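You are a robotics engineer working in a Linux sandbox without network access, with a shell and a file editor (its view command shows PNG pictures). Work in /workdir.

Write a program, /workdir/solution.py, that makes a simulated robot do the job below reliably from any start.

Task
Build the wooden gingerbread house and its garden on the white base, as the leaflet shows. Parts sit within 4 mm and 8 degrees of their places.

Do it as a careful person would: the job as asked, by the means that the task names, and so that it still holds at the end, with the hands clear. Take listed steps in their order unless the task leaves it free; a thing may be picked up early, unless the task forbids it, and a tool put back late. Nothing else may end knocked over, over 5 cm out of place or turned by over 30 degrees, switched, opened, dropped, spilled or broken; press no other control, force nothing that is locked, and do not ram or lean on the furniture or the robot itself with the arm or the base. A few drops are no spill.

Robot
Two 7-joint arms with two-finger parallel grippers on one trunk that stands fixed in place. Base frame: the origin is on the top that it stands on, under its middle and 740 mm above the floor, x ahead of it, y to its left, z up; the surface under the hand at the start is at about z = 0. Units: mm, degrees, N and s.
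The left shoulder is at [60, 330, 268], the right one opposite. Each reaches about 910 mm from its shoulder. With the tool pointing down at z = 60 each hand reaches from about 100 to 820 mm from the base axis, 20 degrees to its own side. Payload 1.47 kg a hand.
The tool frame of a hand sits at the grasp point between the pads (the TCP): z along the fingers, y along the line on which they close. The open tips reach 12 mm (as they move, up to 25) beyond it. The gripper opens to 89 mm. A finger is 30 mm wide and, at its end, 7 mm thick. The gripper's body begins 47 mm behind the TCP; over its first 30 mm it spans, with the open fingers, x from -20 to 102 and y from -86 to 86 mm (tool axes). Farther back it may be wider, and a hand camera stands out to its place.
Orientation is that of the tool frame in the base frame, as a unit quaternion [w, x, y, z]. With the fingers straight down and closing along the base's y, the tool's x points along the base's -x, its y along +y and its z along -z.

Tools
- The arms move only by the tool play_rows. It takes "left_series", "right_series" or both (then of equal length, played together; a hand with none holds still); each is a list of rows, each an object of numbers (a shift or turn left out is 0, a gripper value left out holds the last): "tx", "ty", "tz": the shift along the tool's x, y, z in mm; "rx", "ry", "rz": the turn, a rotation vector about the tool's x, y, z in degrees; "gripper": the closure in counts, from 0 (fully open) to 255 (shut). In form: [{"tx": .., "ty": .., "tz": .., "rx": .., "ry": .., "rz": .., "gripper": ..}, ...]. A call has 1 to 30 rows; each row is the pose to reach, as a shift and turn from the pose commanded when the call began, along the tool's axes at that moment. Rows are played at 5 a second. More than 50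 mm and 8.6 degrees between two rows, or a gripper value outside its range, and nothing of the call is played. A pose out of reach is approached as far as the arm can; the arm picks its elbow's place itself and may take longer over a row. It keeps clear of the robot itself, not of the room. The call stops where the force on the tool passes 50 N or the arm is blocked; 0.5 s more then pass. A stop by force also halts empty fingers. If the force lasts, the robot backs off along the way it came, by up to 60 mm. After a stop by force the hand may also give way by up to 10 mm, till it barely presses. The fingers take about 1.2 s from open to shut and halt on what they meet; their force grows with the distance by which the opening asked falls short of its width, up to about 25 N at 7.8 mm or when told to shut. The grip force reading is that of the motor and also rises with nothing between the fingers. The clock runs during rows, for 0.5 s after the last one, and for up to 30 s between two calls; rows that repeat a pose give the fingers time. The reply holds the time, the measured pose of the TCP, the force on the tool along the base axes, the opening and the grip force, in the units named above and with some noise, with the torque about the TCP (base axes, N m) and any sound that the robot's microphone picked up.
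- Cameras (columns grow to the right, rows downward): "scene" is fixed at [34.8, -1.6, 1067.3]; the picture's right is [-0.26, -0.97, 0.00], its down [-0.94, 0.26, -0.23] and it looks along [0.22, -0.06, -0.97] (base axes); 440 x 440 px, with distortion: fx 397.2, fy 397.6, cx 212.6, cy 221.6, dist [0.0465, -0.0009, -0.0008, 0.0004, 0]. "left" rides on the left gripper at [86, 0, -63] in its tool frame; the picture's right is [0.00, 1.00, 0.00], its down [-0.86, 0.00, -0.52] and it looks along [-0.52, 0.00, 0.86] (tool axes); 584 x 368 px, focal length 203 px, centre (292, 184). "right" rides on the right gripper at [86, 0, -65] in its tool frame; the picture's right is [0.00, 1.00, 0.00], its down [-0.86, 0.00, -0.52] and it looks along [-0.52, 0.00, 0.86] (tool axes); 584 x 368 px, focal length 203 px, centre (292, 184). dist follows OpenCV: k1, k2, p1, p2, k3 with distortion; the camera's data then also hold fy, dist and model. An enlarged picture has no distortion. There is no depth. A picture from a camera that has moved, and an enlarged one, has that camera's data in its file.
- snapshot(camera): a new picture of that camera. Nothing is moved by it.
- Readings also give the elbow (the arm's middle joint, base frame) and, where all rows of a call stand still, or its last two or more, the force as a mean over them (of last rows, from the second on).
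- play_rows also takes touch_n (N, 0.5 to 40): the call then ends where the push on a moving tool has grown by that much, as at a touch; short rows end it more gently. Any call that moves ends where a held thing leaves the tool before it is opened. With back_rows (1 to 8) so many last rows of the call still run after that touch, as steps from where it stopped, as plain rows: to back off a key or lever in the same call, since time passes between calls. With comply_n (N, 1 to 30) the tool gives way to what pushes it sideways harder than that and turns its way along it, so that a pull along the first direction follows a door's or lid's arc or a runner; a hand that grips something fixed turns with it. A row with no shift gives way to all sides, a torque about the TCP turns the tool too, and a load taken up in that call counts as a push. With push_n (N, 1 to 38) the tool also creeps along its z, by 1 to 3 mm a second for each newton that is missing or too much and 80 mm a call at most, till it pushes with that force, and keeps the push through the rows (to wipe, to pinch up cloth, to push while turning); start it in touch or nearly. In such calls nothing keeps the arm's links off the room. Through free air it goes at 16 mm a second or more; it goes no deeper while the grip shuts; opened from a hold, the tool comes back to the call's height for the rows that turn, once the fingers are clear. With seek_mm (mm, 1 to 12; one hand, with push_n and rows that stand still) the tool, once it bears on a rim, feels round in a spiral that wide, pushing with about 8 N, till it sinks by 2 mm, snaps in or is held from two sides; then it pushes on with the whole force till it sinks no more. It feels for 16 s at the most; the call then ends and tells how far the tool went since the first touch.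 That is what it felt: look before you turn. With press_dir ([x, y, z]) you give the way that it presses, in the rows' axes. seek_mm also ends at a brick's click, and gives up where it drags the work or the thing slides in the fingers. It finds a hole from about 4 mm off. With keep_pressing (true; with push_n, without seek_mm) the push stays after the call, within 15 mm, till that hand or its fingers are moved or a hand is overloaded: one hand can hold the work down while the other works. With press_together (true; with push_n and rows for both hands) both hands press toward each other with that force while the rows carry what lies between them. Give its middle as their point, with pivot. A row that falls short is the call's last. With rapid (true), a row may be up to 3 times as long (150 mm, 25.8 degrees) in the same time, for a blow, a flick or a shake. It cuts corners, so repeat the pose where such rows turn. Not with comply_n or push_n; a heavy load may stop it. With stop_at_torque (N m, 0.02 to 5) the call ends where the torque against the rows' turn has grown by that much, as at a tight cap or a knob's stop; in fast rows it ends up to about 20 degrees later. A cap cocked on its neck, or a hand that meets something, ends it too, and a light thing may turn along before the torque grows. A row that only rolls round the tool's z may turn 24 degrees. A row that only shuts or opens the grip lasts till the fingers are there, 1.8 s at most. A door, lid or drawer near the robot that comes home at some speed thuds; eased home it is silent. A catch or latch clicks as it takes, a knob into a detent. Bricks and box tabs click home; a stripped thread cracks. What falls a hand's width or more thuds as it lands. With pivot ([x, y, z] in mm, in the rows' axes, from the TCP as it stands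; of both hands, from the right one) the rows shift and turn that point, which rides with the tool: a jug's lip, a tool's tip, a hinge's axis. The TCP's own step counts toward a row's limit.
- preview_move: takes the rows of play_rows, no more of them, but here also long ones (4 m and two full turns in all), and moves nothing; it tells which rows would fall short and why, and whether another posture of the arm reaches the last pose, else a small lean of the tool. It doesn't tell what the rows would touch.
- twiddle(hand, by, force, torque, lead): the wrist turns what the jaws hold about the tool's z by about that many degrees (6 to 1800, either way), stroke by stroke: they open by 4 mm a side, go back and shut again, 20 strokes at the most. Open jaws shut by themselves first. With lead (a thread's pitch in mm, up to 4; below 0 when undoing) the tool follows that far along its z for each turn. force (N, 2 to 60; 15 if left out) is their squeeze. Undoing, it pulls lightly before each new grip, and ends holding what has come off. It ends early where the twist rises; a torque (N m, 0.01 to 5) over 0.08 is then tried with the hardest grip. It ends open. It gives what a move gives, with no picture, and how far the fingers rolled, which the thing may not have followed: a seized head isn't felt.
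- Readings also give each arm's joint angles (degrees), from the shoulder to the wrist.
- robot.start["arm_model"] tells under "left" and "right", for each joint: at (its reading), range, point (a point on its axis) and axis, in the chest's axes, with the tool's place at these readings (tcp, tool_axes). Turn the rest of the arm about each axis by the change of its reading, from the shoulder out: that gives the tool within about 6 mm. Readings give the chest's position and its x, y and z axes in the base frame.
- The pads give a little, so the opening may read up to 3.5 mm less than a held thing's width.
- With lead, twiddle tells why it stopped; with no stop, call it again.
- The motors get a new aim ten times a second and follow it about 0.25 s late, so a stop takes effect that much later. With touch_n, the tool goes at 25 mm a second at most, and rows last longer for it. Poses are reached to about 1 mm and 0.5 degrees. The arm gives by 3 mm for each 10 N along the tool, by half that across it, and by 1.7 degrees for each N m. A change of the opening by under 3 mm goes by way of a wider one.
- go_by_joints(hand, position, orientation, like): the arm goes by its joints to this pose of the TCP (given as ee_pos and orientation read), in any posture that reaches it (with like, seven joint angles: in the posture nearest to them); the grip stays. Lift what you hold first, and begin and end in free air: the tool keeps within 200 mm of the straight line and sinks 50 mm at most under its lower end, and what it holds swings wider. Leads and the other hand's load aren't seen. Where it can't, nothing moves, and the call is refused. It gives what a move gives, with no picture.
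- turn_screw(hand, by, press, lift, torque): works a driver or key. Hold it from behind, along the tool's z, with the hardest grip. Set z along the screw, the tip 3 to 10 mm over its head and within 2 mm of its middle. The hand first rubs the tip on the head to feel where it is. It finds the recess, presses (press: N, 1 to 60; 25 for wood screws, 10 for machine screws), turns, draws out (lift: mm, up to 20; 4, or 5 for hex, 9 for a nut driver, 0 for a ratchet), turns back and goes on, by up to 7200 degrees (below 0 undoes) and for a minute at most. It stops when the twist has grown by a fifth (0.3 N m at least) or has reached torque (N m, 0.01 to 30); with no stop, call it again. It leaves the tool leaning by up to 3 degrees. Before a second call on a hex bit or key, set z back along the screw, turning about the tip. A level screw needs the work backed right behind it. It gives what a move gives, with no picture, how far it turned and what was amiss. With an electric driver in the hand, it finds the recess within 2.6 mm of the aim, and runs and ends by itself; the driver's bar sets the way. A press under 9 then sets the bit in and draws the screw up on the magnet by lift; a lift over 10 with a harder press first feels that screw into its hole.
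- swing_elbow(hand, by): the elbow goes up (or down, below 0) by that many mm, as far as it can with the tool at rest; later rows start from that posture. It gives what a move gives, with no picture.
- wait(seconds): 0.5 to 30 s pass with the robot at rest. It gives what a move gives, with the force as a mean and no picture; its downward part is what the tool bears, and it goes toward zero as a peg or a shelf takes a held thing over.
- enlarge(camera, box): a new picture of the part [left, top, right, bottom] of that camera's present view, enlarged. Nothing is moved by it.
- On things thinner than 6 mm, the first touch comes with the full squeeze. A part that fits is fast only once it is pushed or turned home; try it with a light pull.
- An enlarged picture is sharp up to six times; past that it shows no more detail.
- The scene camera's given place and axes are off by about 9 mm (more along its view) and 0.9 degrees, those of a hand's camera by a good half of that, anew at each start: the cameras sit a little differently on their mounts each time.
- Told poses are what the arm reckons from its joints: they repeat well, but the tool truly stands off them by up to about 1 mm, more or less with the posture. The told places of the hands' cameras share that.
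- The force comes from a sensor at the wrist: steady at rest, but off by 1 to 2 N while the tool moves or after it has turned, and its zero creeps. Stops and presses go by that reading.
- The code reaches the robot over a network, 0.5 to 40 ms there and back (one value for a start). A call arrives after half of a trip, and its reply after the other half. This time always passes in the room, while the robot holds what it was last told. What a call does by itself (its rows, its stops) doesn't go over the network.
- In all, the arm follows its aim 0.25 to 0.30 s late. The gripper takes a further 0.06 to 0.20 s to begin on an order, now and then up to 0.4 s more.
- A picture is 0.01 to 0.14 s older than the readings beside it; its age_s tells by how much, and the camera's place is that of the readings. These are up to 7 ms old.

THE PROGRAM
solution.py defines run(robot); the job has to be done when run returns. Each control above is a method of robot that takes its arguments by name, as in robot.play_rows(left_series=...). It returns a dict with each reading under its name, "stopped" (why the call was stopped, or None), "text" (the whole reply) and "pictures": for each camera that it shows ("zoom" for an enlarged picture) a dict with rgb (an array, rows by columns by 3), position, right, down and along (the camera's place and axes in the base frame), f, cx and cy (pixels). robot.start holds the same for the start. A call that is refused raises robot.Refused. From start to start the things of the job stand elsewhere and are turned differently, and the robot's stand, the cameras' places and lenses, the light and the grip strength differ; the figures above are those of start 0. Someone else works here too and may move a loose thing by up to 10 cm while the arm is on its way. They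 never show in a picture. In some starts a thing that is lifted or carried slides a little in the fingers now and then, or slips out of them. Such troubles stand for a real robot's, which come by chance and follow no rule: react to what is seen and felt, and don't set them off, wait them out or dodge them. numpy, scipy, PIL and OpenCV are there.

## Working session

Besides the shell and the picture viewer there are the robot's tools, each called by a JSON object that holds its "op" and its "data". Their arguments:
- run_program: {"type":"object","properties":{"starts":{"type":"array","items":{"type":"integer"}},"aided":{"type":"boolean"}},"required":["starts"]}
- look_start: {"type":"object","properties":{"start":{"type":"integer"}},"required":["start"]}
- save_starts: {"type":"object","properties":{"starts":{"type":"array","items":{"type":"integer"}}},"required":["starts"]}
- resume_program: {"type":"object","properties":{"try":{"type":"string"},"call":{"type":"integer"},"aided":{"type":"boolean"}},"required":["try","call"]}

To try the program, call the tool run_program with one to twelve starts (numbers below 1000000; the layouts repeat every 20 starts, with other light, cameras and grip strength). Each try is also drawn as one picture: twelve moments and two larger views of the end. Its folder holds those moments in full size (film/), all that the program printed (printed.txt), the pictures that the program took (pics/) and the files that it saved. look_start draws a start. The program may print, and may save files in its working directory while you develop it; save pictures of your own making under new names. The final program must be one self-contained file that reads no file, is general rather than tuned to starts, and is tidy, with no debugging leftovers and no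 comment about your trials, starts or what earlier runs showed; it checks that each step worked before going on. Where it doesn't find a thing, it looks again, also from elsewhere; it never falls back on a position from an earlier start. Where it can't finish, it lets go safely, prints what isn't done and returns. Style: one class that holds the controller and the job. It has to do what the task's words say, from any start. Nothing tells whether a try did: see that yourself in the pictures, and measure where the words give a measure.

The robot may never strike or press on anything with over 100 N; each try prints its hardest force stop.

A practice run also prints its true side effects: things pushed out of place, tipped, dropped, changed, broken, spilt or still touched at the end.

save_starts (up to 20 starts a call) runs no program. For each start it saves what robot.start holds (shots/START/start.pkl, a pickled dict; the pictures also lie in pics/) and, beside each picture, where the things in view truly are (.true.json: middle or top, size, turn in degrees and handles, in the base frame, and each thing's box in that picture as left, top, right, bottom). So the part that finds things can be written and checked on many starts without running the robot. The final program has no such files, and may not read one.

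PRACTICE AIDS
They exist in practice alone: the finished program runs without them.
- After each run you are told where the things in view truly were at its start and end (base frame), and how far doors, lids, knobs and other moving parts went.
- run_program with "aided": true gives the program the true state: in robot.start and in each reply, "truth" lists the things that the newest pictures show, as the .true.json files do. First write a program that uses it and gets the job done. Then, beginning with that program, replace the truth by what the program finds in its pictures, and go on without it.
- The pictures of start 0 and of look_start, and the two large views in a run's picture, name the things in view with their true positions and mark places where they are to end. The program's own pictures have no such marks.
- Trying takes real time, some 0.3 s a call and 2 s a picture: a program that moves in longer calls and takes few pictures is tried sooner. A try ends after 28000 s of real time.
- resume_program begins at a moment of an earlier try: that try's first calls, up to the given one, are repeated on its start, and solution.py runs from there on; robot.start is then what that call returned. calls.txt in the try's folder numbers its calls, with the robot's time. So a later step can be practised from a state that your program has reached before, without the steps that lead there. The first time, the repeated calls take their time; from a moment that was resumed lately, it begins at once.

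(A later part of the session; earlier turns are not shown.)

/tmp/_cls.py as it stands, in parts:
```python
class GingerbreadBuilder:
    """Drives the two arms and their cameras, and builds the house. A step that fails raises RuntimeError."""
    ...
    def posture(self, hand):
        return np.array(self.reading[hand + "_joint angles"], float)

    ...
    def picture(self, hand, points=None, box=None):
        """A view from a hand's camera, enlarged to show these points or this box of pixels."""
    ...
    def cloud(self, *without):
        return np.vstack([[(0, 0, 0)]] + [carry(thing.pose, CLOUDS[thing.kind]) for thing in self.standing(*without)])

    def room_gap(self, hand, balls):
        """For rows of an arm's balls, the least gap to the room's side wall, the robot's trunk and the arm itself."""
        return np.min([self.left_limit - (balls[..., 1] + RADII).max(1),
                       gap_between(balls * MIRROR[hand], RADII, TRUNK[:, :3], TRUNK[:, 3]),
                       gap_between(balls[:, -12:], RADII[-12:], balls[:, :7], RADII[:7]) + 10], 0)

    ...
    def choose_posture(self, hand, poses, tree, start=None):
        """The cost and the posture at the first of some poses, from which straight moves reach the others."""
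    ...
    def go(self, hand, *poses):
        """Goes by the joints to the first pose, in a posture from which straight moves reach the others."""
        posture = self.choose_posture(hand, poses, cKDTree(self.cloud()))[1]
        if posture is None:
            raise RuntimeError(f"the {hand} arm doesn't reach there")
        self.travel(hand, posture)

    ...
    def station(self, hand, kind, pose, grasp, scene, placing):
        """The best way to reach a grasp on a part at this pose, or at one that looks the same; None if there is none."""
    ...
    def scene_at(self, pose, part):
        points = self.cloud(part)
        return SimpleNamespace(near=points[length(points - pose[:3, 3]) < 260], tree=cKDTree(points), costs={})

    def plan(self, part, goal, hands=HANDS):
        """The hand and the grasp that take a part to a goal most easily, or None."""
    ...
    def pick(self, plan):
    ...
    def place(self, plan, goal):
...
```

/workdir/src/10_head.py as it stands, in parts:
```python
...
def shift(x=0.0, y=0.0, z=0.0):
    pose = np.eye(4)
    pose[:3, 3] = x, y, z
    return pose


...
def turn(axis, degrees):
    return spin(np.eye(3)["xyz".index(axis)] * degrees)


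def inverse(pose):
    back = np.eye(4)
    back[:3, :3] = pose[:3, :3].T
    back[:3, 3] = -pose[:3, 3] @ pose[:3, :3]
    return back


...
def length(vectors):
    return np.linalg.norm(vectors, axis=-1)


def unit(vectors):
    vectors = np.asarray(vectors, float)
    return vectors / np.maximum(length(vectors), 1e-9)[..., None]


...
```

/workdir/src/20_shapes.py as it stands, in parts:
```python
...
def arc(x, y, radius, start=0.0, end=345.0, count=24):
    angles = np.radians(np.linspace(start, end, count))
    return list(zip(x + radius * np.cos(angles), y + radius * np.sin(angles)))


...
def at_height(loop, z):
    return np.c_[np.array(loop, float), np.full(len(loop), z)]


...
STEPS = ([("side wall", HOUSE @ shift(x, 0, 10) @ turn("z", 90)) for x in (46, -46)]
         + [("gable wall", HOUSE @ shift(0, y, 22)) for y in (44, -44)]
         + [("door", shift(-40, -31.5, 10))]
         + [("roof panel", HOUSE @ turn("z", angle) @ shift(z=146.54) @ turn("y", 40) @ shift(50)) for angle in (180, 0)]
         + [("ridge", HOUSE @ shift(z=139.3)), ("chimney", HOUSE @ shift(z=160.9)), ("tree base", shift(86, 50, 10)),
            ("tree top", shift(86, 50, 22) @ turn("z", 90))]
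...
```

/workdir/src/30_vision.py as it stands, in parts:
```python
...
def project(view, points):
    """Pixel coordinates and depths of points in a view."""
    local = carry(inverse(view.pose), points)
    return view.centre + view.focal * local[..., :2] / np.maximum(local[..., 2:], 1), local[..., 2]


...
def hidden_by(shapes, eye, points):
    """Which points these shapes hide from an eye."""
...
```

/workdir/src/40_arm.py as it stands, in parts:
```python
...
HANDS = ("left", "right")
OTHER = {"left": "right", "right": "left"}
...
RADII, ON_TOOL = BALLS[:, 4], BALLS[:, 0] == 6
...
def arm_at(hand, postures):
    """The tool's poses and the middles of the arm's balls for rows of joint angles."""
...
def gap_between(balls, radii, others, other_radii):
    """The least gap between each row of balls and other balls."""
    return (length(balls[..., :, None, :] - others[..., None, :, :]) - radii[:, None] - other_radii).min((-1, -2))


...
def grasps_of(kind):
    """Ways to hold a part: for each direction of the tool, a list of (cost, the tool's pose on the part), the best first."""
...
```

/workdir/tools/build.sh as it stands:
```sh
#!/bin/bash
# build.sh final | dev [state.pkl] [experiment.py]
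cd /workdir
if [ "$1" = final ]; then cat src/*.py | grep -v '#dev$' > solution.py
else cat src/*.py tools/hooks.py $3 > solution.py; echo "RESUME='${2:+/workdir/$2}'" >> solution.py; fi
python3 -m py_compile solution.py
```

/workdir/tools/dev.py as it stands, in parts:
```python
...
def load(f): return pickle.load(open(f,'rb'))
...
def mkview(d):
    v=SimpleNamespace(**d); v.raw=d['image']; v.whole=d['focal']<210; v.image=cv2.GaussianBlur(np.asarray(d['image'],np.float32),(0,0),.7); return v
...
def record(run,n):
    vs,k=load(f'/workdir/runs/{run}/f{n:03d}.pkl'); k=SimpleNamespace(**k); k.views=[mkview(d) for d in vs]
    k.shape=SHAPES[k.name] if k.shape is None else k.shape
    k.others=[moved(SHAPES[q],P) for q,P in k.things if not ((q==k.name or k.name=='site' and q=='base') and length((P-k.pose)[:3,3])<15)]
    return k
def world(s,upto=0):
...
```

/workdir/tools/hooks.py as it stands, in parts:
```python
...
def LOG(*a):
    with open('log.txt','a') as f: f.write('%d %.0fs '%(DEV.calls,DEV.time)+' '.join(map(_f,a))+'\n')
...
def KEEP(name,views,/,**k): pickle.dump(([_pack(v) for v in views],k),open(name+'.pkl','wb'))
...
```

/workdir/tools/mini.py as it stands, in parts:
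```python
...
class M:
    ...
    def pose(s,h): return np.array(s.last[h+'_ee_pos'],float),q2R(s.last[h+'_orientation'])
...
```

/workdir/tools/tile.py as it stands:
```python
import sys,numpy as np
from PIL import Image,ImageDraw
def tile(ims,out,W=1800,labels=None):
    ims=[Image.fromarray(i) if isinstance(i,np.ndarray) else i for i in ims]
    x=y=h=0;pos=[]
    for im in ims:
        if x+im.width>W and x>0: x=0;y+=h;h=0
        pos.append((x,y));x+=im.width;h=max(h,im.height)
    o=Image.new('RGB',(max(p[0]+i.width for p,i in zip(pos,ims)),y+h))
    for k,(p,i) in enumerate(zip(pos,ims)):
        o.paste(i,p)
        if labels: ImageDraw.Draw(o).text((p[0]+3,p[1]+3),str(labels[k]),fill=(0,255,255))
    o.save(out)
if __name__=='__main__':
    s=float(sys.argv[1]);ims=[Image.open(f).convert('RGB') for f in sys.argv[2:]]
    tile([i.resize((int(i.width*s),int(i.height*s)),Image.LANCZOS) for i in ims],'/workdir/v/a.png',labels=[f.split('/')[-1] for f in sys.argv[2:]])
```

View /workdir/v/a.png

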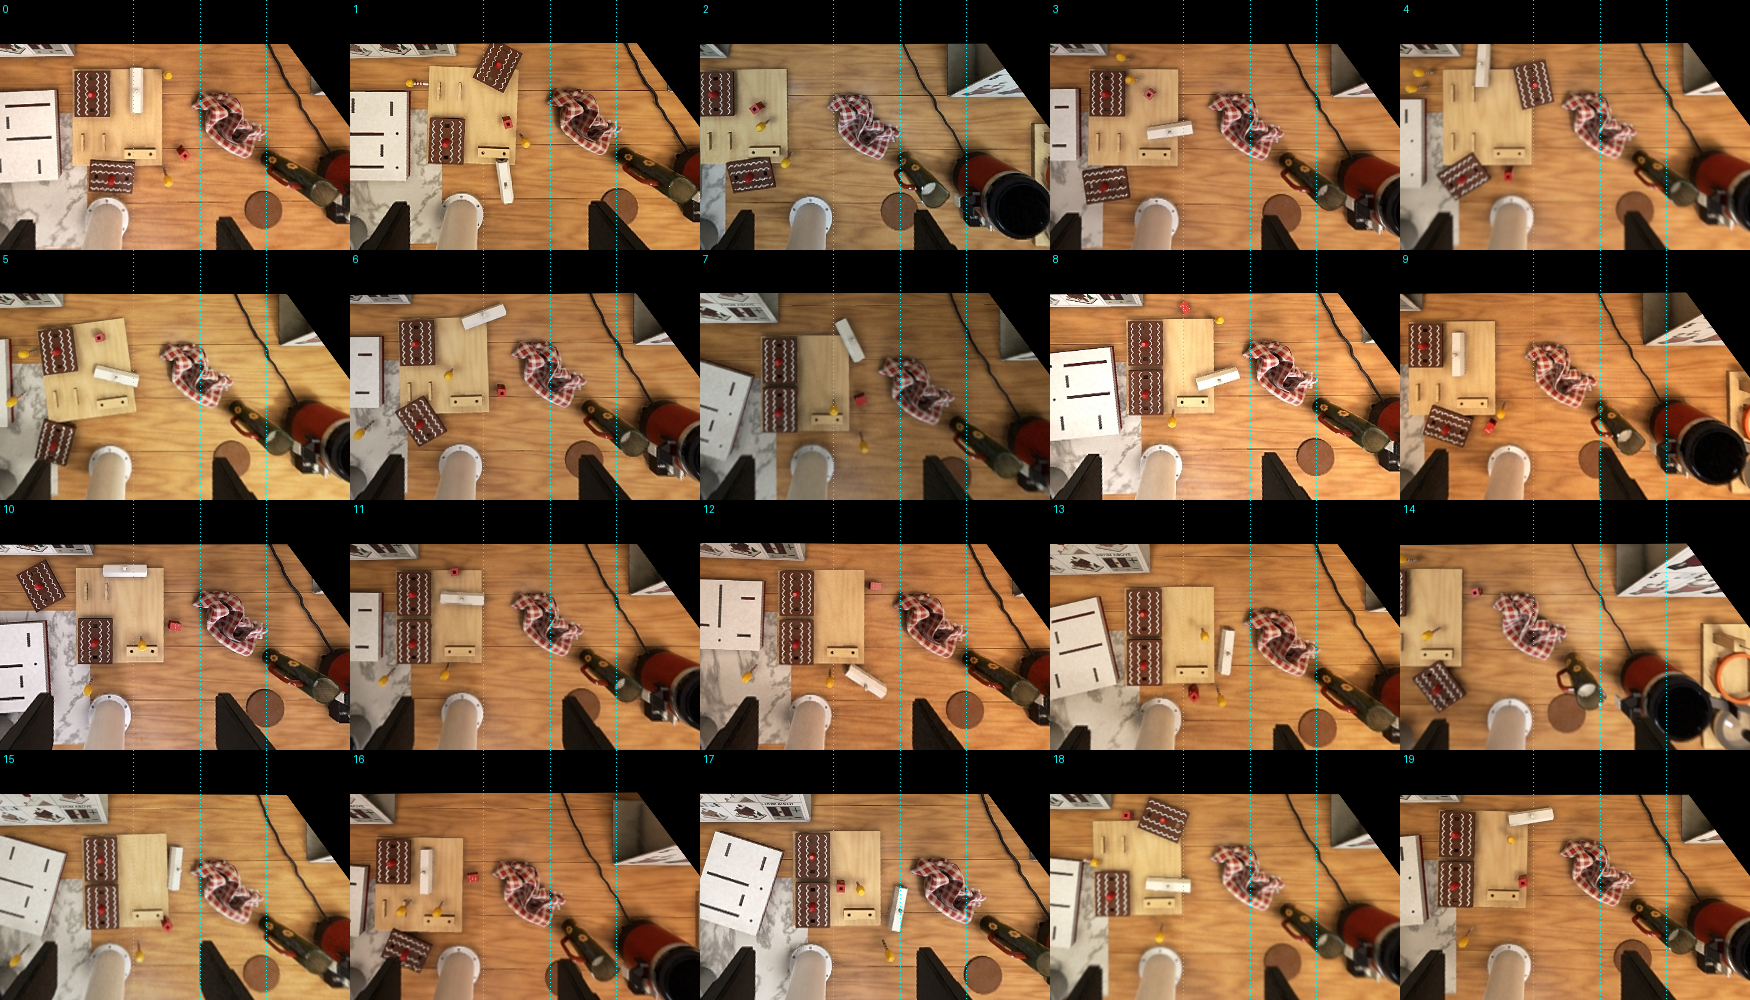

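```bash
cd /workdir; cat >> tools/dev.py <<'E'
def resumed(run,n):
    b=GingerbreadBuilder(SimpleNamespace(start=load(f'/workdir/runs/{run}/start.pkl'))); vars(b).update(load(f'/workdir/runs/{run}/state{n}.pkl')); return b
def puppet(b,verbose=False):
    """moves without a robot"""
    def at(hand,q): b.reading[hand+'_joint angles']=q; b.tool[hand]=b.aim[hand]=arm_at(hand,q)[0][0]
    def follow(hand,way):
        for q in way:
            if verbose:
                P,B=arm_at(hand,np.linspace(b.posture(hand),q,30)); o=OTHER[hand]
                print('  ',hand,q.round(),P[-1,:3,3].round(),'arm gap %.0f room %.0f'%(gap_between(B,RADII,arm_at(o,b.posture(o))[1],RADII).min(),b.room_gap(hand,B).min()),'zmin %.0f zmax %.0f'%(P[:,2,3].min(),P[:,2,3].max()))
            at(hand,q)
    b.follow=follow; b.at=at; return b
E
cat > /tmp/t.py <<'E'
exec(open('/workdir/tools/dev.py').read())
for run,n,st in (('024_start45',251,6),('024_start48',219,5),('024_start56',218,6),('024_start55',187,4)):
    b=puppet(resumed(run,n),True); k,G=STEPS[st]; print(run)
    p=min(filter(None,[b.plan(t,b.base.pose@G) for t in b.things if t.kind==k and t.goal is None]),key=lambda p:p.cost)
    try:
        b.go(p.hand,*p.pick.poses); b.at(p.hand,b.choose_posture(p.hand,p.pick.poses[2:],cKDTree(b.cloud()))[1]); b.held[p.hand]=p.part; p.part.in_hand=inverse(p.grasp); print('  picked',b.posture(p.hand).round())
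        b.go(p.hand,*p.place.poses)
    except RuntimeError as e: print(e)
print()
for s,st in ((2,4),(17,4),(9,4),(16,4),(2,7),(7,7),(2,11),(10,1),(10,5)):
    b=world(s,st); k,G=STEPS[st]; G=b.base.pose@G
    for t in [t for t in b.things if t.kind==k and t.goal is None]:
        A,B=b.scene_at(t.pose,t),b.scene_at(G,t); r={}
        for h in HANDS:
            for nm,P,sc,pl in (('pick',t.pose,A,False),('place',G,B,True)):
                r[h[0]+nm]=''.join('.#'[any(b.station(h,k,P,g,sc,pl) for c,g in o)] for o in grasps_of(k)[:12])
        print(s,k,t.pose[:2,3].round(),G[:2,3].round(),r)
E
python3 /tmp/t.py
```

```text
024_start45
   right [-60. -15.   0. 118.   0.  77. 111.] [ 261. -678.  316.] arm gap 213 room 160 zmin 315 zmax 316
   left [ 42. -29.   8. 120.  -3.  51. 151.] [363. -18. 475.] arm gap 187 room 28 zmin 196 zmax 475
   left [ 43.  18.  43. 121. -22.  46. 144.] [ 122. -167.  112.] arm gap 8 room 46 zmin 112 zmax 475
  picked [ 50.  20.  34. 121. -23.  42. 144.]
   right [-28.   2.  15.  96.  36.  43.  78.] [ 688. -412.  466.] arm gap 1 room 181 zmin 316 zmax 466
   right [-32.  -5.  10.  94.  28. 105. 153.] [ 463. -357.  421.] arm gap -2 room 181 zmin 419 zmax 466
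   right [  0. -15.   0. 118.   0.  77. 111.] [ 462. -330.  316.] arm gap -5 room 161 zmin 316 zmax 421
   left [ 56.  -8.   0. 105.   0.  83.  70.] [305. -31. 354.] arm gap 5 room 44 zmin 82 zmax 354
   left [ 20.  14.   7. 104.  17.  98.  -4.] [368.  90. 212.] arm gap 182 room 148 zmin 212 zmax 354
024_start48
   right [  0. -35.   0. 118.   0.  25. -30.] [ 524. -330.  653.] arm gap 216 room 143 zmin 112 zmax 653
   left [ 71.  42.  -1.  63.   1.  75. -20.] [ 284. -293.  188.] arm gap 81 room 28 zmin 188 zmax 653
   left [ 71.  44.  -1.  69.   1.  67. -20.] [ 284. -293.  128.] arm gap 85 room 75 zmin 128 zmax 188
  picked [ 71.  46.  -1.  71.   1.  63. -20.]
   left [ 71.  42.  -1.  56.   1.  82. -20.] [ 284. -293.  228.] arm gap 85 room 73 zmin 98 zmax 228
   left [ 37.  50.   3.  40.  28. 117.  52.] [ 418. -112.  271.] arm gap 85 room 78 zmin 227 zmax 271
   left [ 38.  47.   1.  55.  28. 107.  46.] [ 418. -112.  211.] arm gap 198 room 99 zmin 211 zmax 271
024_start56
no free way for the left arm
024_start55
   left [ 10. -15.   0. 118.   0.  77.  48.] [456. 260. 316.] arm gap 107 room 36 zmin 196 zmax 316
   right [ 54.   2.  31. 123. -26.  56. -82.] [163. 133. 192.] arm gap 23 room 15 zmin 192 zmax 315
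   right [ 39.  10.  47. 126. -37.  50. -72.] [163. 133. 132.] arm gap 23 room 15 zmin 132 zmax 192
  picked [ 45.  13.  37. 127. -40.  46. -72.]
   right [  56.  -20.   16.  101.    2.   58. -143.] [192. 153. 552.] arm gap 38 room 31 zmin 106 zmax 552
   right [ 106.  -90.  -52.  163.  -60.   81. -162.] [ 249. -116.  200.] arm gap 63 room 32 zmin 200 zmax 552
   right [ 102.  -94.  -67.  169.  -74.   79. -162.] [ 249. -116.  140.] arm gap 311 room 103 zmin 140 zmax 200

2 door [273. 318.] [144. 122.] {'lpick': '#..', 'lplace': '...', 'rpick': '...', 'rplace': '...'}
17 door [215.  83.] [ 260. -136.] {'lpick': '#..', 'lplace': '###', 'rpick': '#..', 'rplace': '###'}
9 door [257. 317.] [324. 170.] {'lpick': '#..', 'lplace': '##.', 'rpick': '...', 'rplace': '###'}
16 door [203. 283.] [237. 117.] {'lpick': '#..', 'lplace': '###', 'rpick': '#..', 'rplace': '###'}
2 ridge [173.  18.] [144. 179.] {'lpick': '.......', 'lplace': '#######', 'rpick': '.......', 'rplace': '#######'}
7 ridge [ 432. -441.] [206.  10.] {'lpick': '.......', 'lplace': '#######', 'rpick': '######.', 'rplace': '#######'}
2 candy post [ 348. -208.] [96. 80.] {'lpick': '########...', 'lplace': '...........', 'rpick': '#########..', 'rplace': '...........'}
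2 candy post [ 248. -269.] [96. 80.] {'lpick': '########...', 'lplace': '...........', 'rpick': '########...', 'rplace': '...........'}
10 side wall [257. 257.] [120. -27.] {'lpick': '#####', 'lplace': '.....', 'rpick': '#####', 'rplace': '.....'}
10 roof panel [ 285. -292.] [127. -26.] {'lpick': '############', 'lplace': '............', 'rpick': '############', 'rplace': '............'}
10 roof panel [ 440. -124.] [127. -26.] {'lpick': '############', 'lplace': '............', 'rpick': '############', 'rplace': '............'}
```

```bash
cd /workdir; cat > /tmp/t.py <<'E'
exec(open('/workdir/tools/dev.py').read())
import os
c=[]; pts=np.array([(20,0,0),(20,0,100),(0,0,200),(80,0,0)])
for run in ('024_start44','024_start59','024_start41','024_start47','024_start48','024_start49'):
    for n in range(1,135):
        if not os.path.exists(f'runs/{run}/f{n:03d}.pkl'): continue
        vs,k=load(f'runs/{run}/f{n:03d}.pkl')
        for i,d in enumerate(vs):
            v=SimpleNamespace(**d); pl,dep=project(v,pts)
            if ((dep>25)&(pl>0).all(1)&(pl<v.size).all(1))[[0,1,3]].all() and not hidden_by([v.robot],v.pose[:3,3],pts[:2].astype(float)).any(): c.append((v.focal/dep[1],run,n,i,v.pose[:3,3]))
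c.sort(key=lambda x:-x[0]); ims=[]; eyes=[];lab=[]
for a,run,n,i,e in c:
    if any(length(e-x)<90 for x in eyes): continue
    eyes.append(e); v=record(run,n).views[i]; im=cv2.resize((255*(v.raw/255.)**.6).astype(np.uint8),None,fx=1.5,fy=1.5)
    for x,y,z,r in [(20,0,0,60),(20,0,100,60),(0,0,200,42)]:
        for p in project(v,at_height(arc(x,y,r),z))[0]: cv2.circle(im,tuple((p*1.5).astype(int).tolist()),1,(0,255,255),-1)
    ims.append(im); lab.append(f'{run} {n} {i} {e.round()}')
    if len(ims)==6: break
tile(ims,'v/a.png',labels=lab)
E
python3 /tmp/t.py
```

```text
(no output)
```

View /workdir/v/a.png

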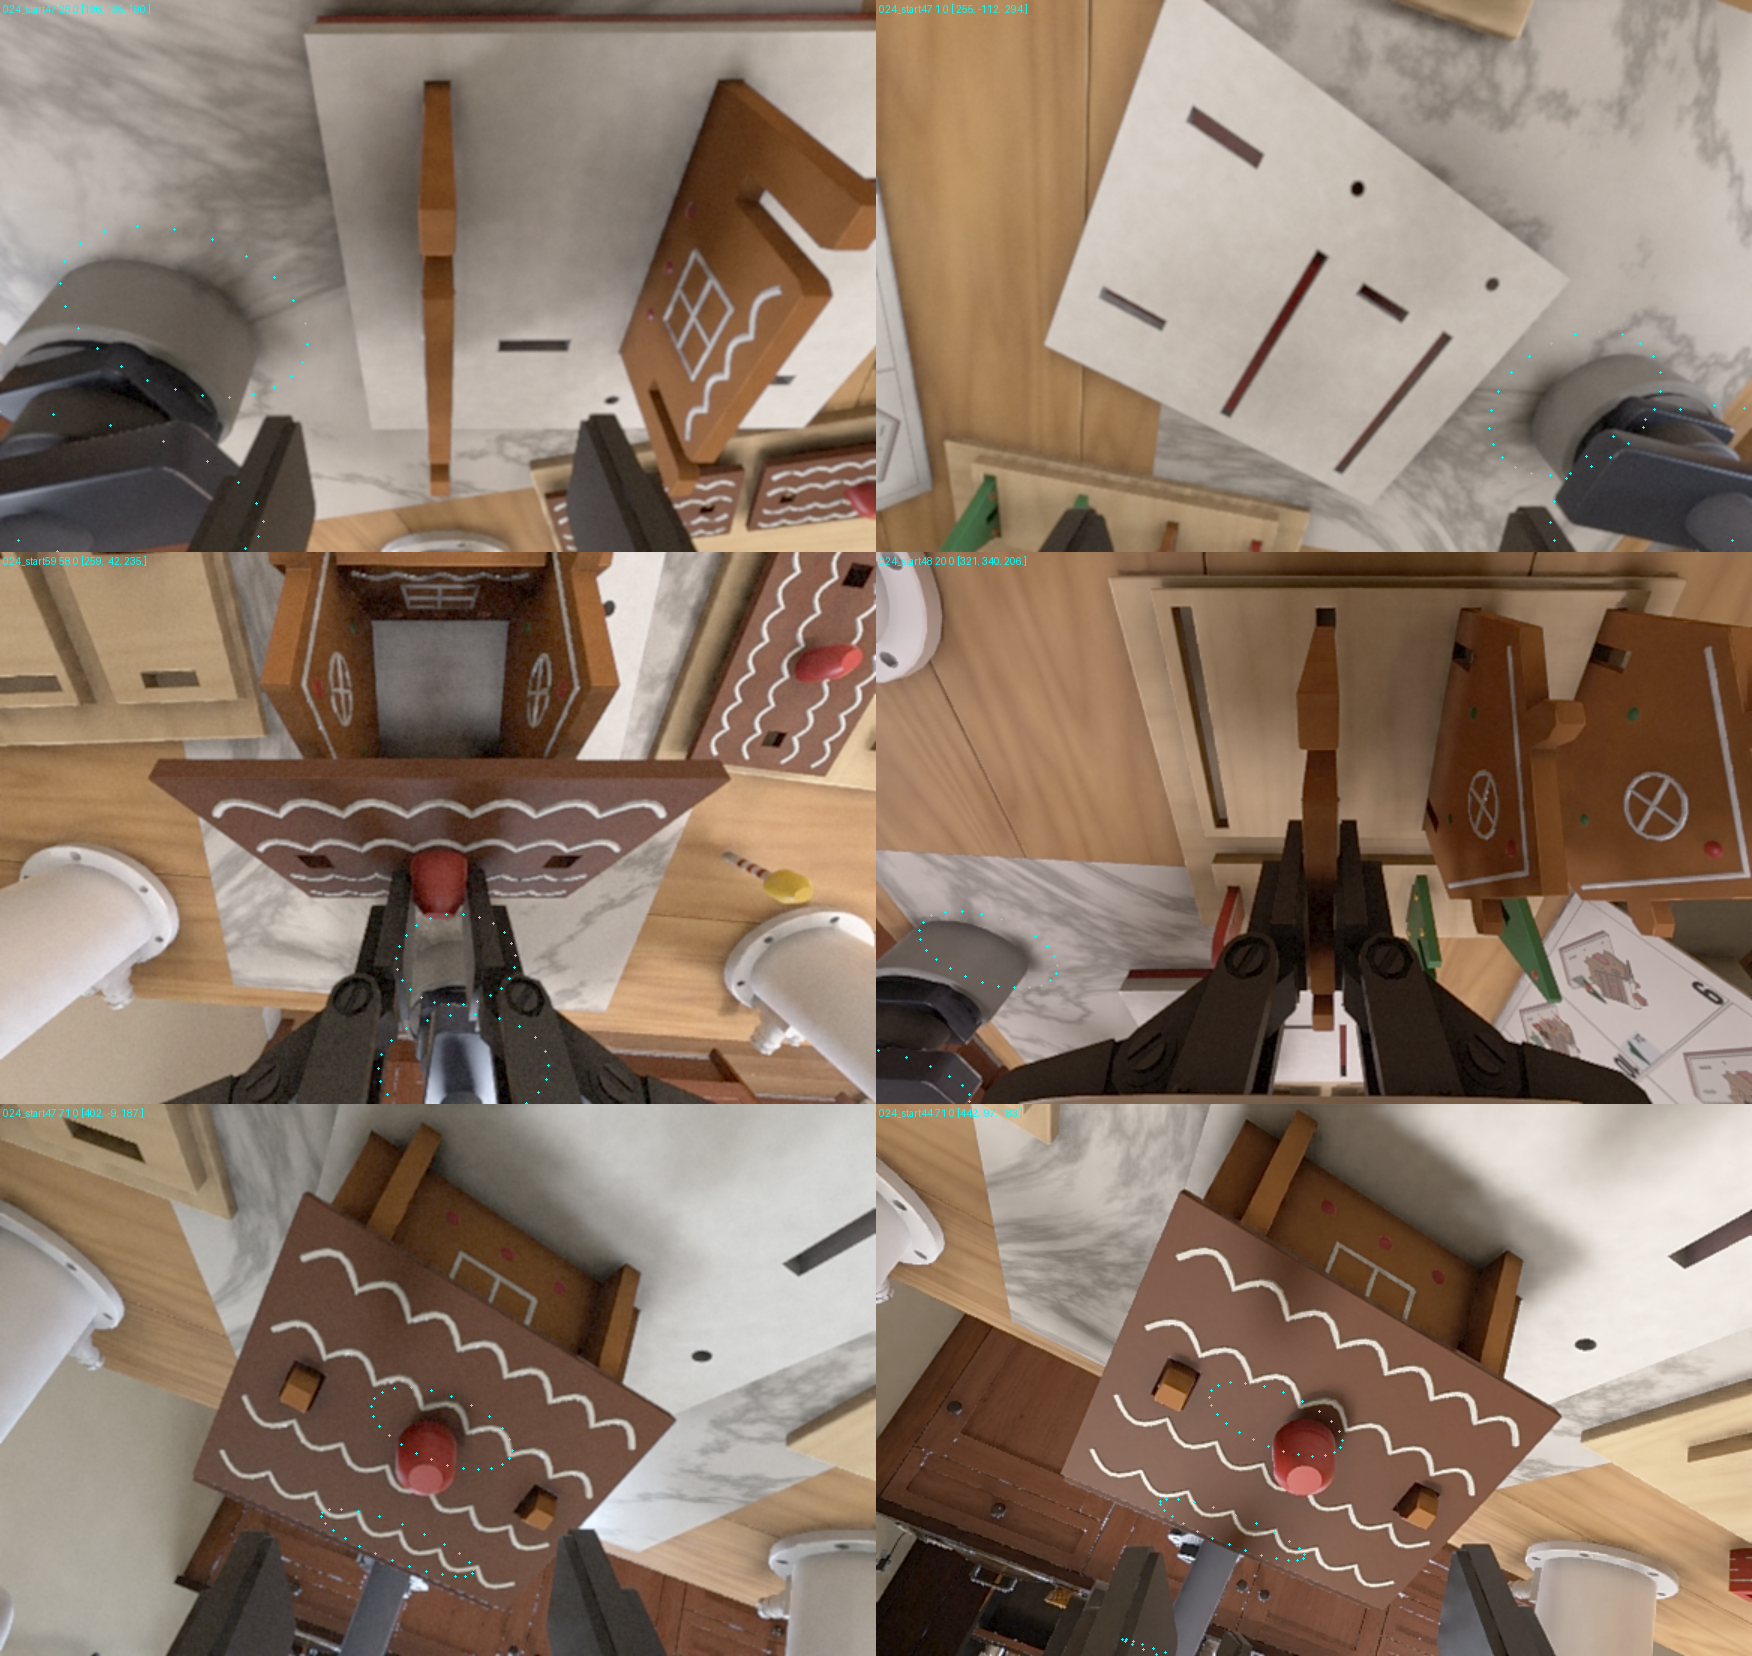

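```bash
cd /workdir; cat > /tmp/exp.py <<'E'
def aimed(eye,target,up=(0,0,1)):
    z=unit(np.subtract(target,eye)); x=unit(np.cross(z,up)); P=shift(*eye); P[:3,:3]=np.array([x,np.cross(z,x),z]).T; return P
def experiment(b):
    vs=[]
    for eye,t in (((130,-200,330),(0,0,200)),((250,-330,330),(0,0,250)),((330,0,380),(0,0,250)),((20,-200,480),(0,0,300))):
        best=[]
        for roll in range(0,360,30):
          for pitch in (-25,0,25):
            P=aimed(eye,t)@turn('z',roll)@turn('x',pitch)@inverse(b.mount['right'])
            if P[2,3]>200: best.append((b.choose_posture('right',[P],cKDTree(b.cloud()))[0]+abs(pitch),P))
        c,P=min(best,key=lambda x:x[0])
        try: b.go('right',P); vs.append(b.picture('right'))
        except RuntimeError as e: LOG(eye,e)
    KEEP('mast',vs)
E
tools/build.sh dev "" /tmp/exp.py
```

```text
(no output)
```

{"op": "run_program", "data": {"starts": [2], "aided": true}}

```text
start 2: the program ran to its end; ended at 26 s after 16 calls; force stops 0; side effects: none; picture: runs/025_start2/film.png
truly, at the start (base frame, mm): snow base middle [184.0, 154.0, 11.0], turned 0.0 degrees; side wall middle [334.0, 458.0, 54.0], turned -87.0 degrees; side wall middle [266.0, 454.0, 54.0], turned -87.0 degrees; gable wall middle [470.0, 464.0, 72.0], turned -87.0 degrees; gable wall middle [402.0, 461.0, 72.0], turned -87.0 degrees; roof panel middle [186.0, -154.0, 19.0], turned 9.0 degrees; roof panel middle [429.0, -61.0, 33.0], turned -89.0 degrees; icing ridge middle [173.0, 18.0, 19.0], turned -91.0 degrees; chimney middle [390.0, -181.0, 26.0], turned 39.0 degrees; toy door middle [273.0, 318.0, 42.0], turned -87.0 degrees; tree base middle [409.0, 324.0, 43.0], turned -87.0 degrees; tree top middle [477.0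, 328.0, 51.0], turned -87.0 degrees; cookie figure middle [341.0, 321.0, 50.0], turned -87.0 degrees; candy post middle [348.0, -208.0, 40.0], turned -19.0 degrees; candy post middle [248.0, -269.0, 30.0], turned -152.0 degrees; wall board middle [371.0, 407.0, 11.0], turned -87.0 degrees
truly, at the end (base frame, mm): snow base middle [184.0, 154.0, 11.0], turned 0.0 degrees; side wall middle [334.0, 458.0, 54.0], turned -87.0 degrees; side wall middle [266.0, 454.0, 54.0], turned -87.0 degrees; gable wall middle [470.0, 464.0, 72.0], turned -87.0 degrees; gable wall middle [402.0, 461.0, 72.0], turned -87.0 degrees; roof panel middle [186.0, -154.0, 19.0], turned 9.0 degrees; roof panel middle [429.0, -61.0, 33.0], turned -89.0 degrees; icing ridge middle [173.0, 18.0, 19.0], turned -91.0 degrees; chimney middle [390.0, -181.0, 26.0], turned 39.0 degrees; toy door middle [273.0, 318.0, 42.0], turned -87.0 degrees; tree base middle [409.0, 324.0, 43.0], turned -87.0 degrees; tree top middle [477.0, 328.0, 51.0], turned -87.0 degrees; cookie figure middle [341.0, 321.0, 50.0], turned -87.0 degrees; candy post middle [348.0, -208.0, 40.0], turned -19.0 degrees; wall board middle [371.0, 407.0, 11.0], turned -87.0 degrees; gingerbread house leaflet middle [630.0, 130.0, 133.0], turned -90.0 degrees
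```

```bash
cd /workdir; cat runs/025_start2/log.txt; cat > /tmp/t.py <<'E'
exec(open('/workdir/tools/dev.py').read())
vs=[mkview(d) for d in load('runs/025_start2/mast.pkl')[0]]; ims=[]
for v in vs:
    im=cv2.resize((255*(v.raw/255.)**.6).astype(np.uint8),None,fx=1.5,fy=1.5)
    for x,y,z,r in [(0,0,0,52),(0,0,100,30),(0,0,200,30),(0,0,300,30),(0,0,400,30)]:
        for p in project(v,at_height(arc(x,y,r),z))[0]: cv2.circle(im,tuple((p*1.5).astype(int).tolist()),1,(0,255,255),-1)
    ims.append(im)
tile(ims,'v/a.png',labels=[v.pose[:3,3].round() for v in vs])
E
python3 /tmp/t.py
```

```text
16 26s end, real 43 s
```

View /workdir/v/a.png

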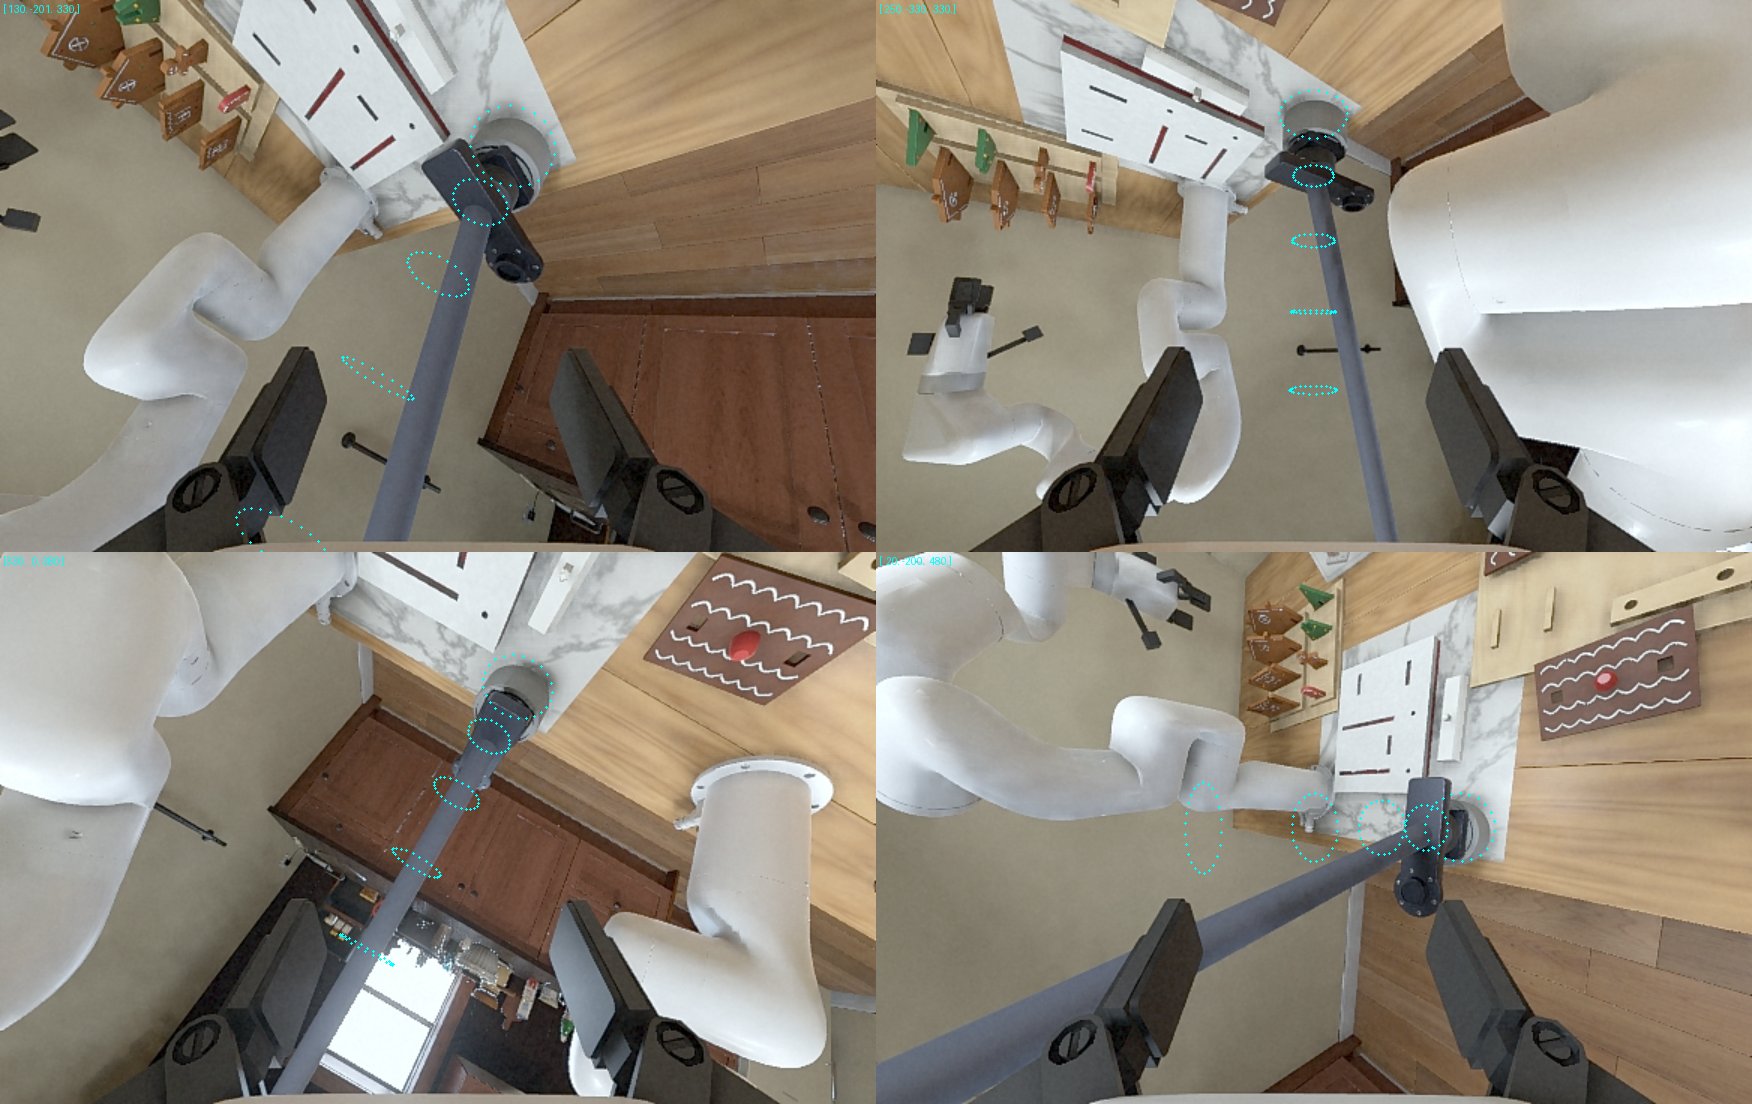

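```bash
cd /workdir && wc -l src/* tools/* && cat tools/build.sh
```

```text
   77 src/10_head.py
  225 src/20_shapes.py
  239 src/30_vision.py
  129 src/40_arm.py
    7 src/45_seats.py
  212 src/50_control.py
  115 src/60_find.py
   47 src/70_plan.py
  146 src/80_job.py
    2 src/90_run.py
   13 tools/brief.sh
    6 tools/build.sh
   34 tools/collect.py
   89 tools/dev.py
   22 tools/faceon.py
   45 tools/hooks.py
   72 tools/mini.py
   11 tools/mont.py
    5 tools/par.sh
   21 tools/rect.py
    8 tools/show.py
   17 tools/t_find.py
   13 tools/t_plan.py
   16 tools/tile.py
 1571 total
#!/bin/bash
# build.sh final | dev [state.pkl] [experiment.py]
cd /workdir
if [ "$1" = final ]; then cat src/*.py | grep -v '#dev$' > solution.py
else cat src/*.py tools/hooks.py $3 > solution.py; echo "RESUME='${2:+/workdir/$2}'" >> solution.py; fi
python3 -m py_compile solution.py
```

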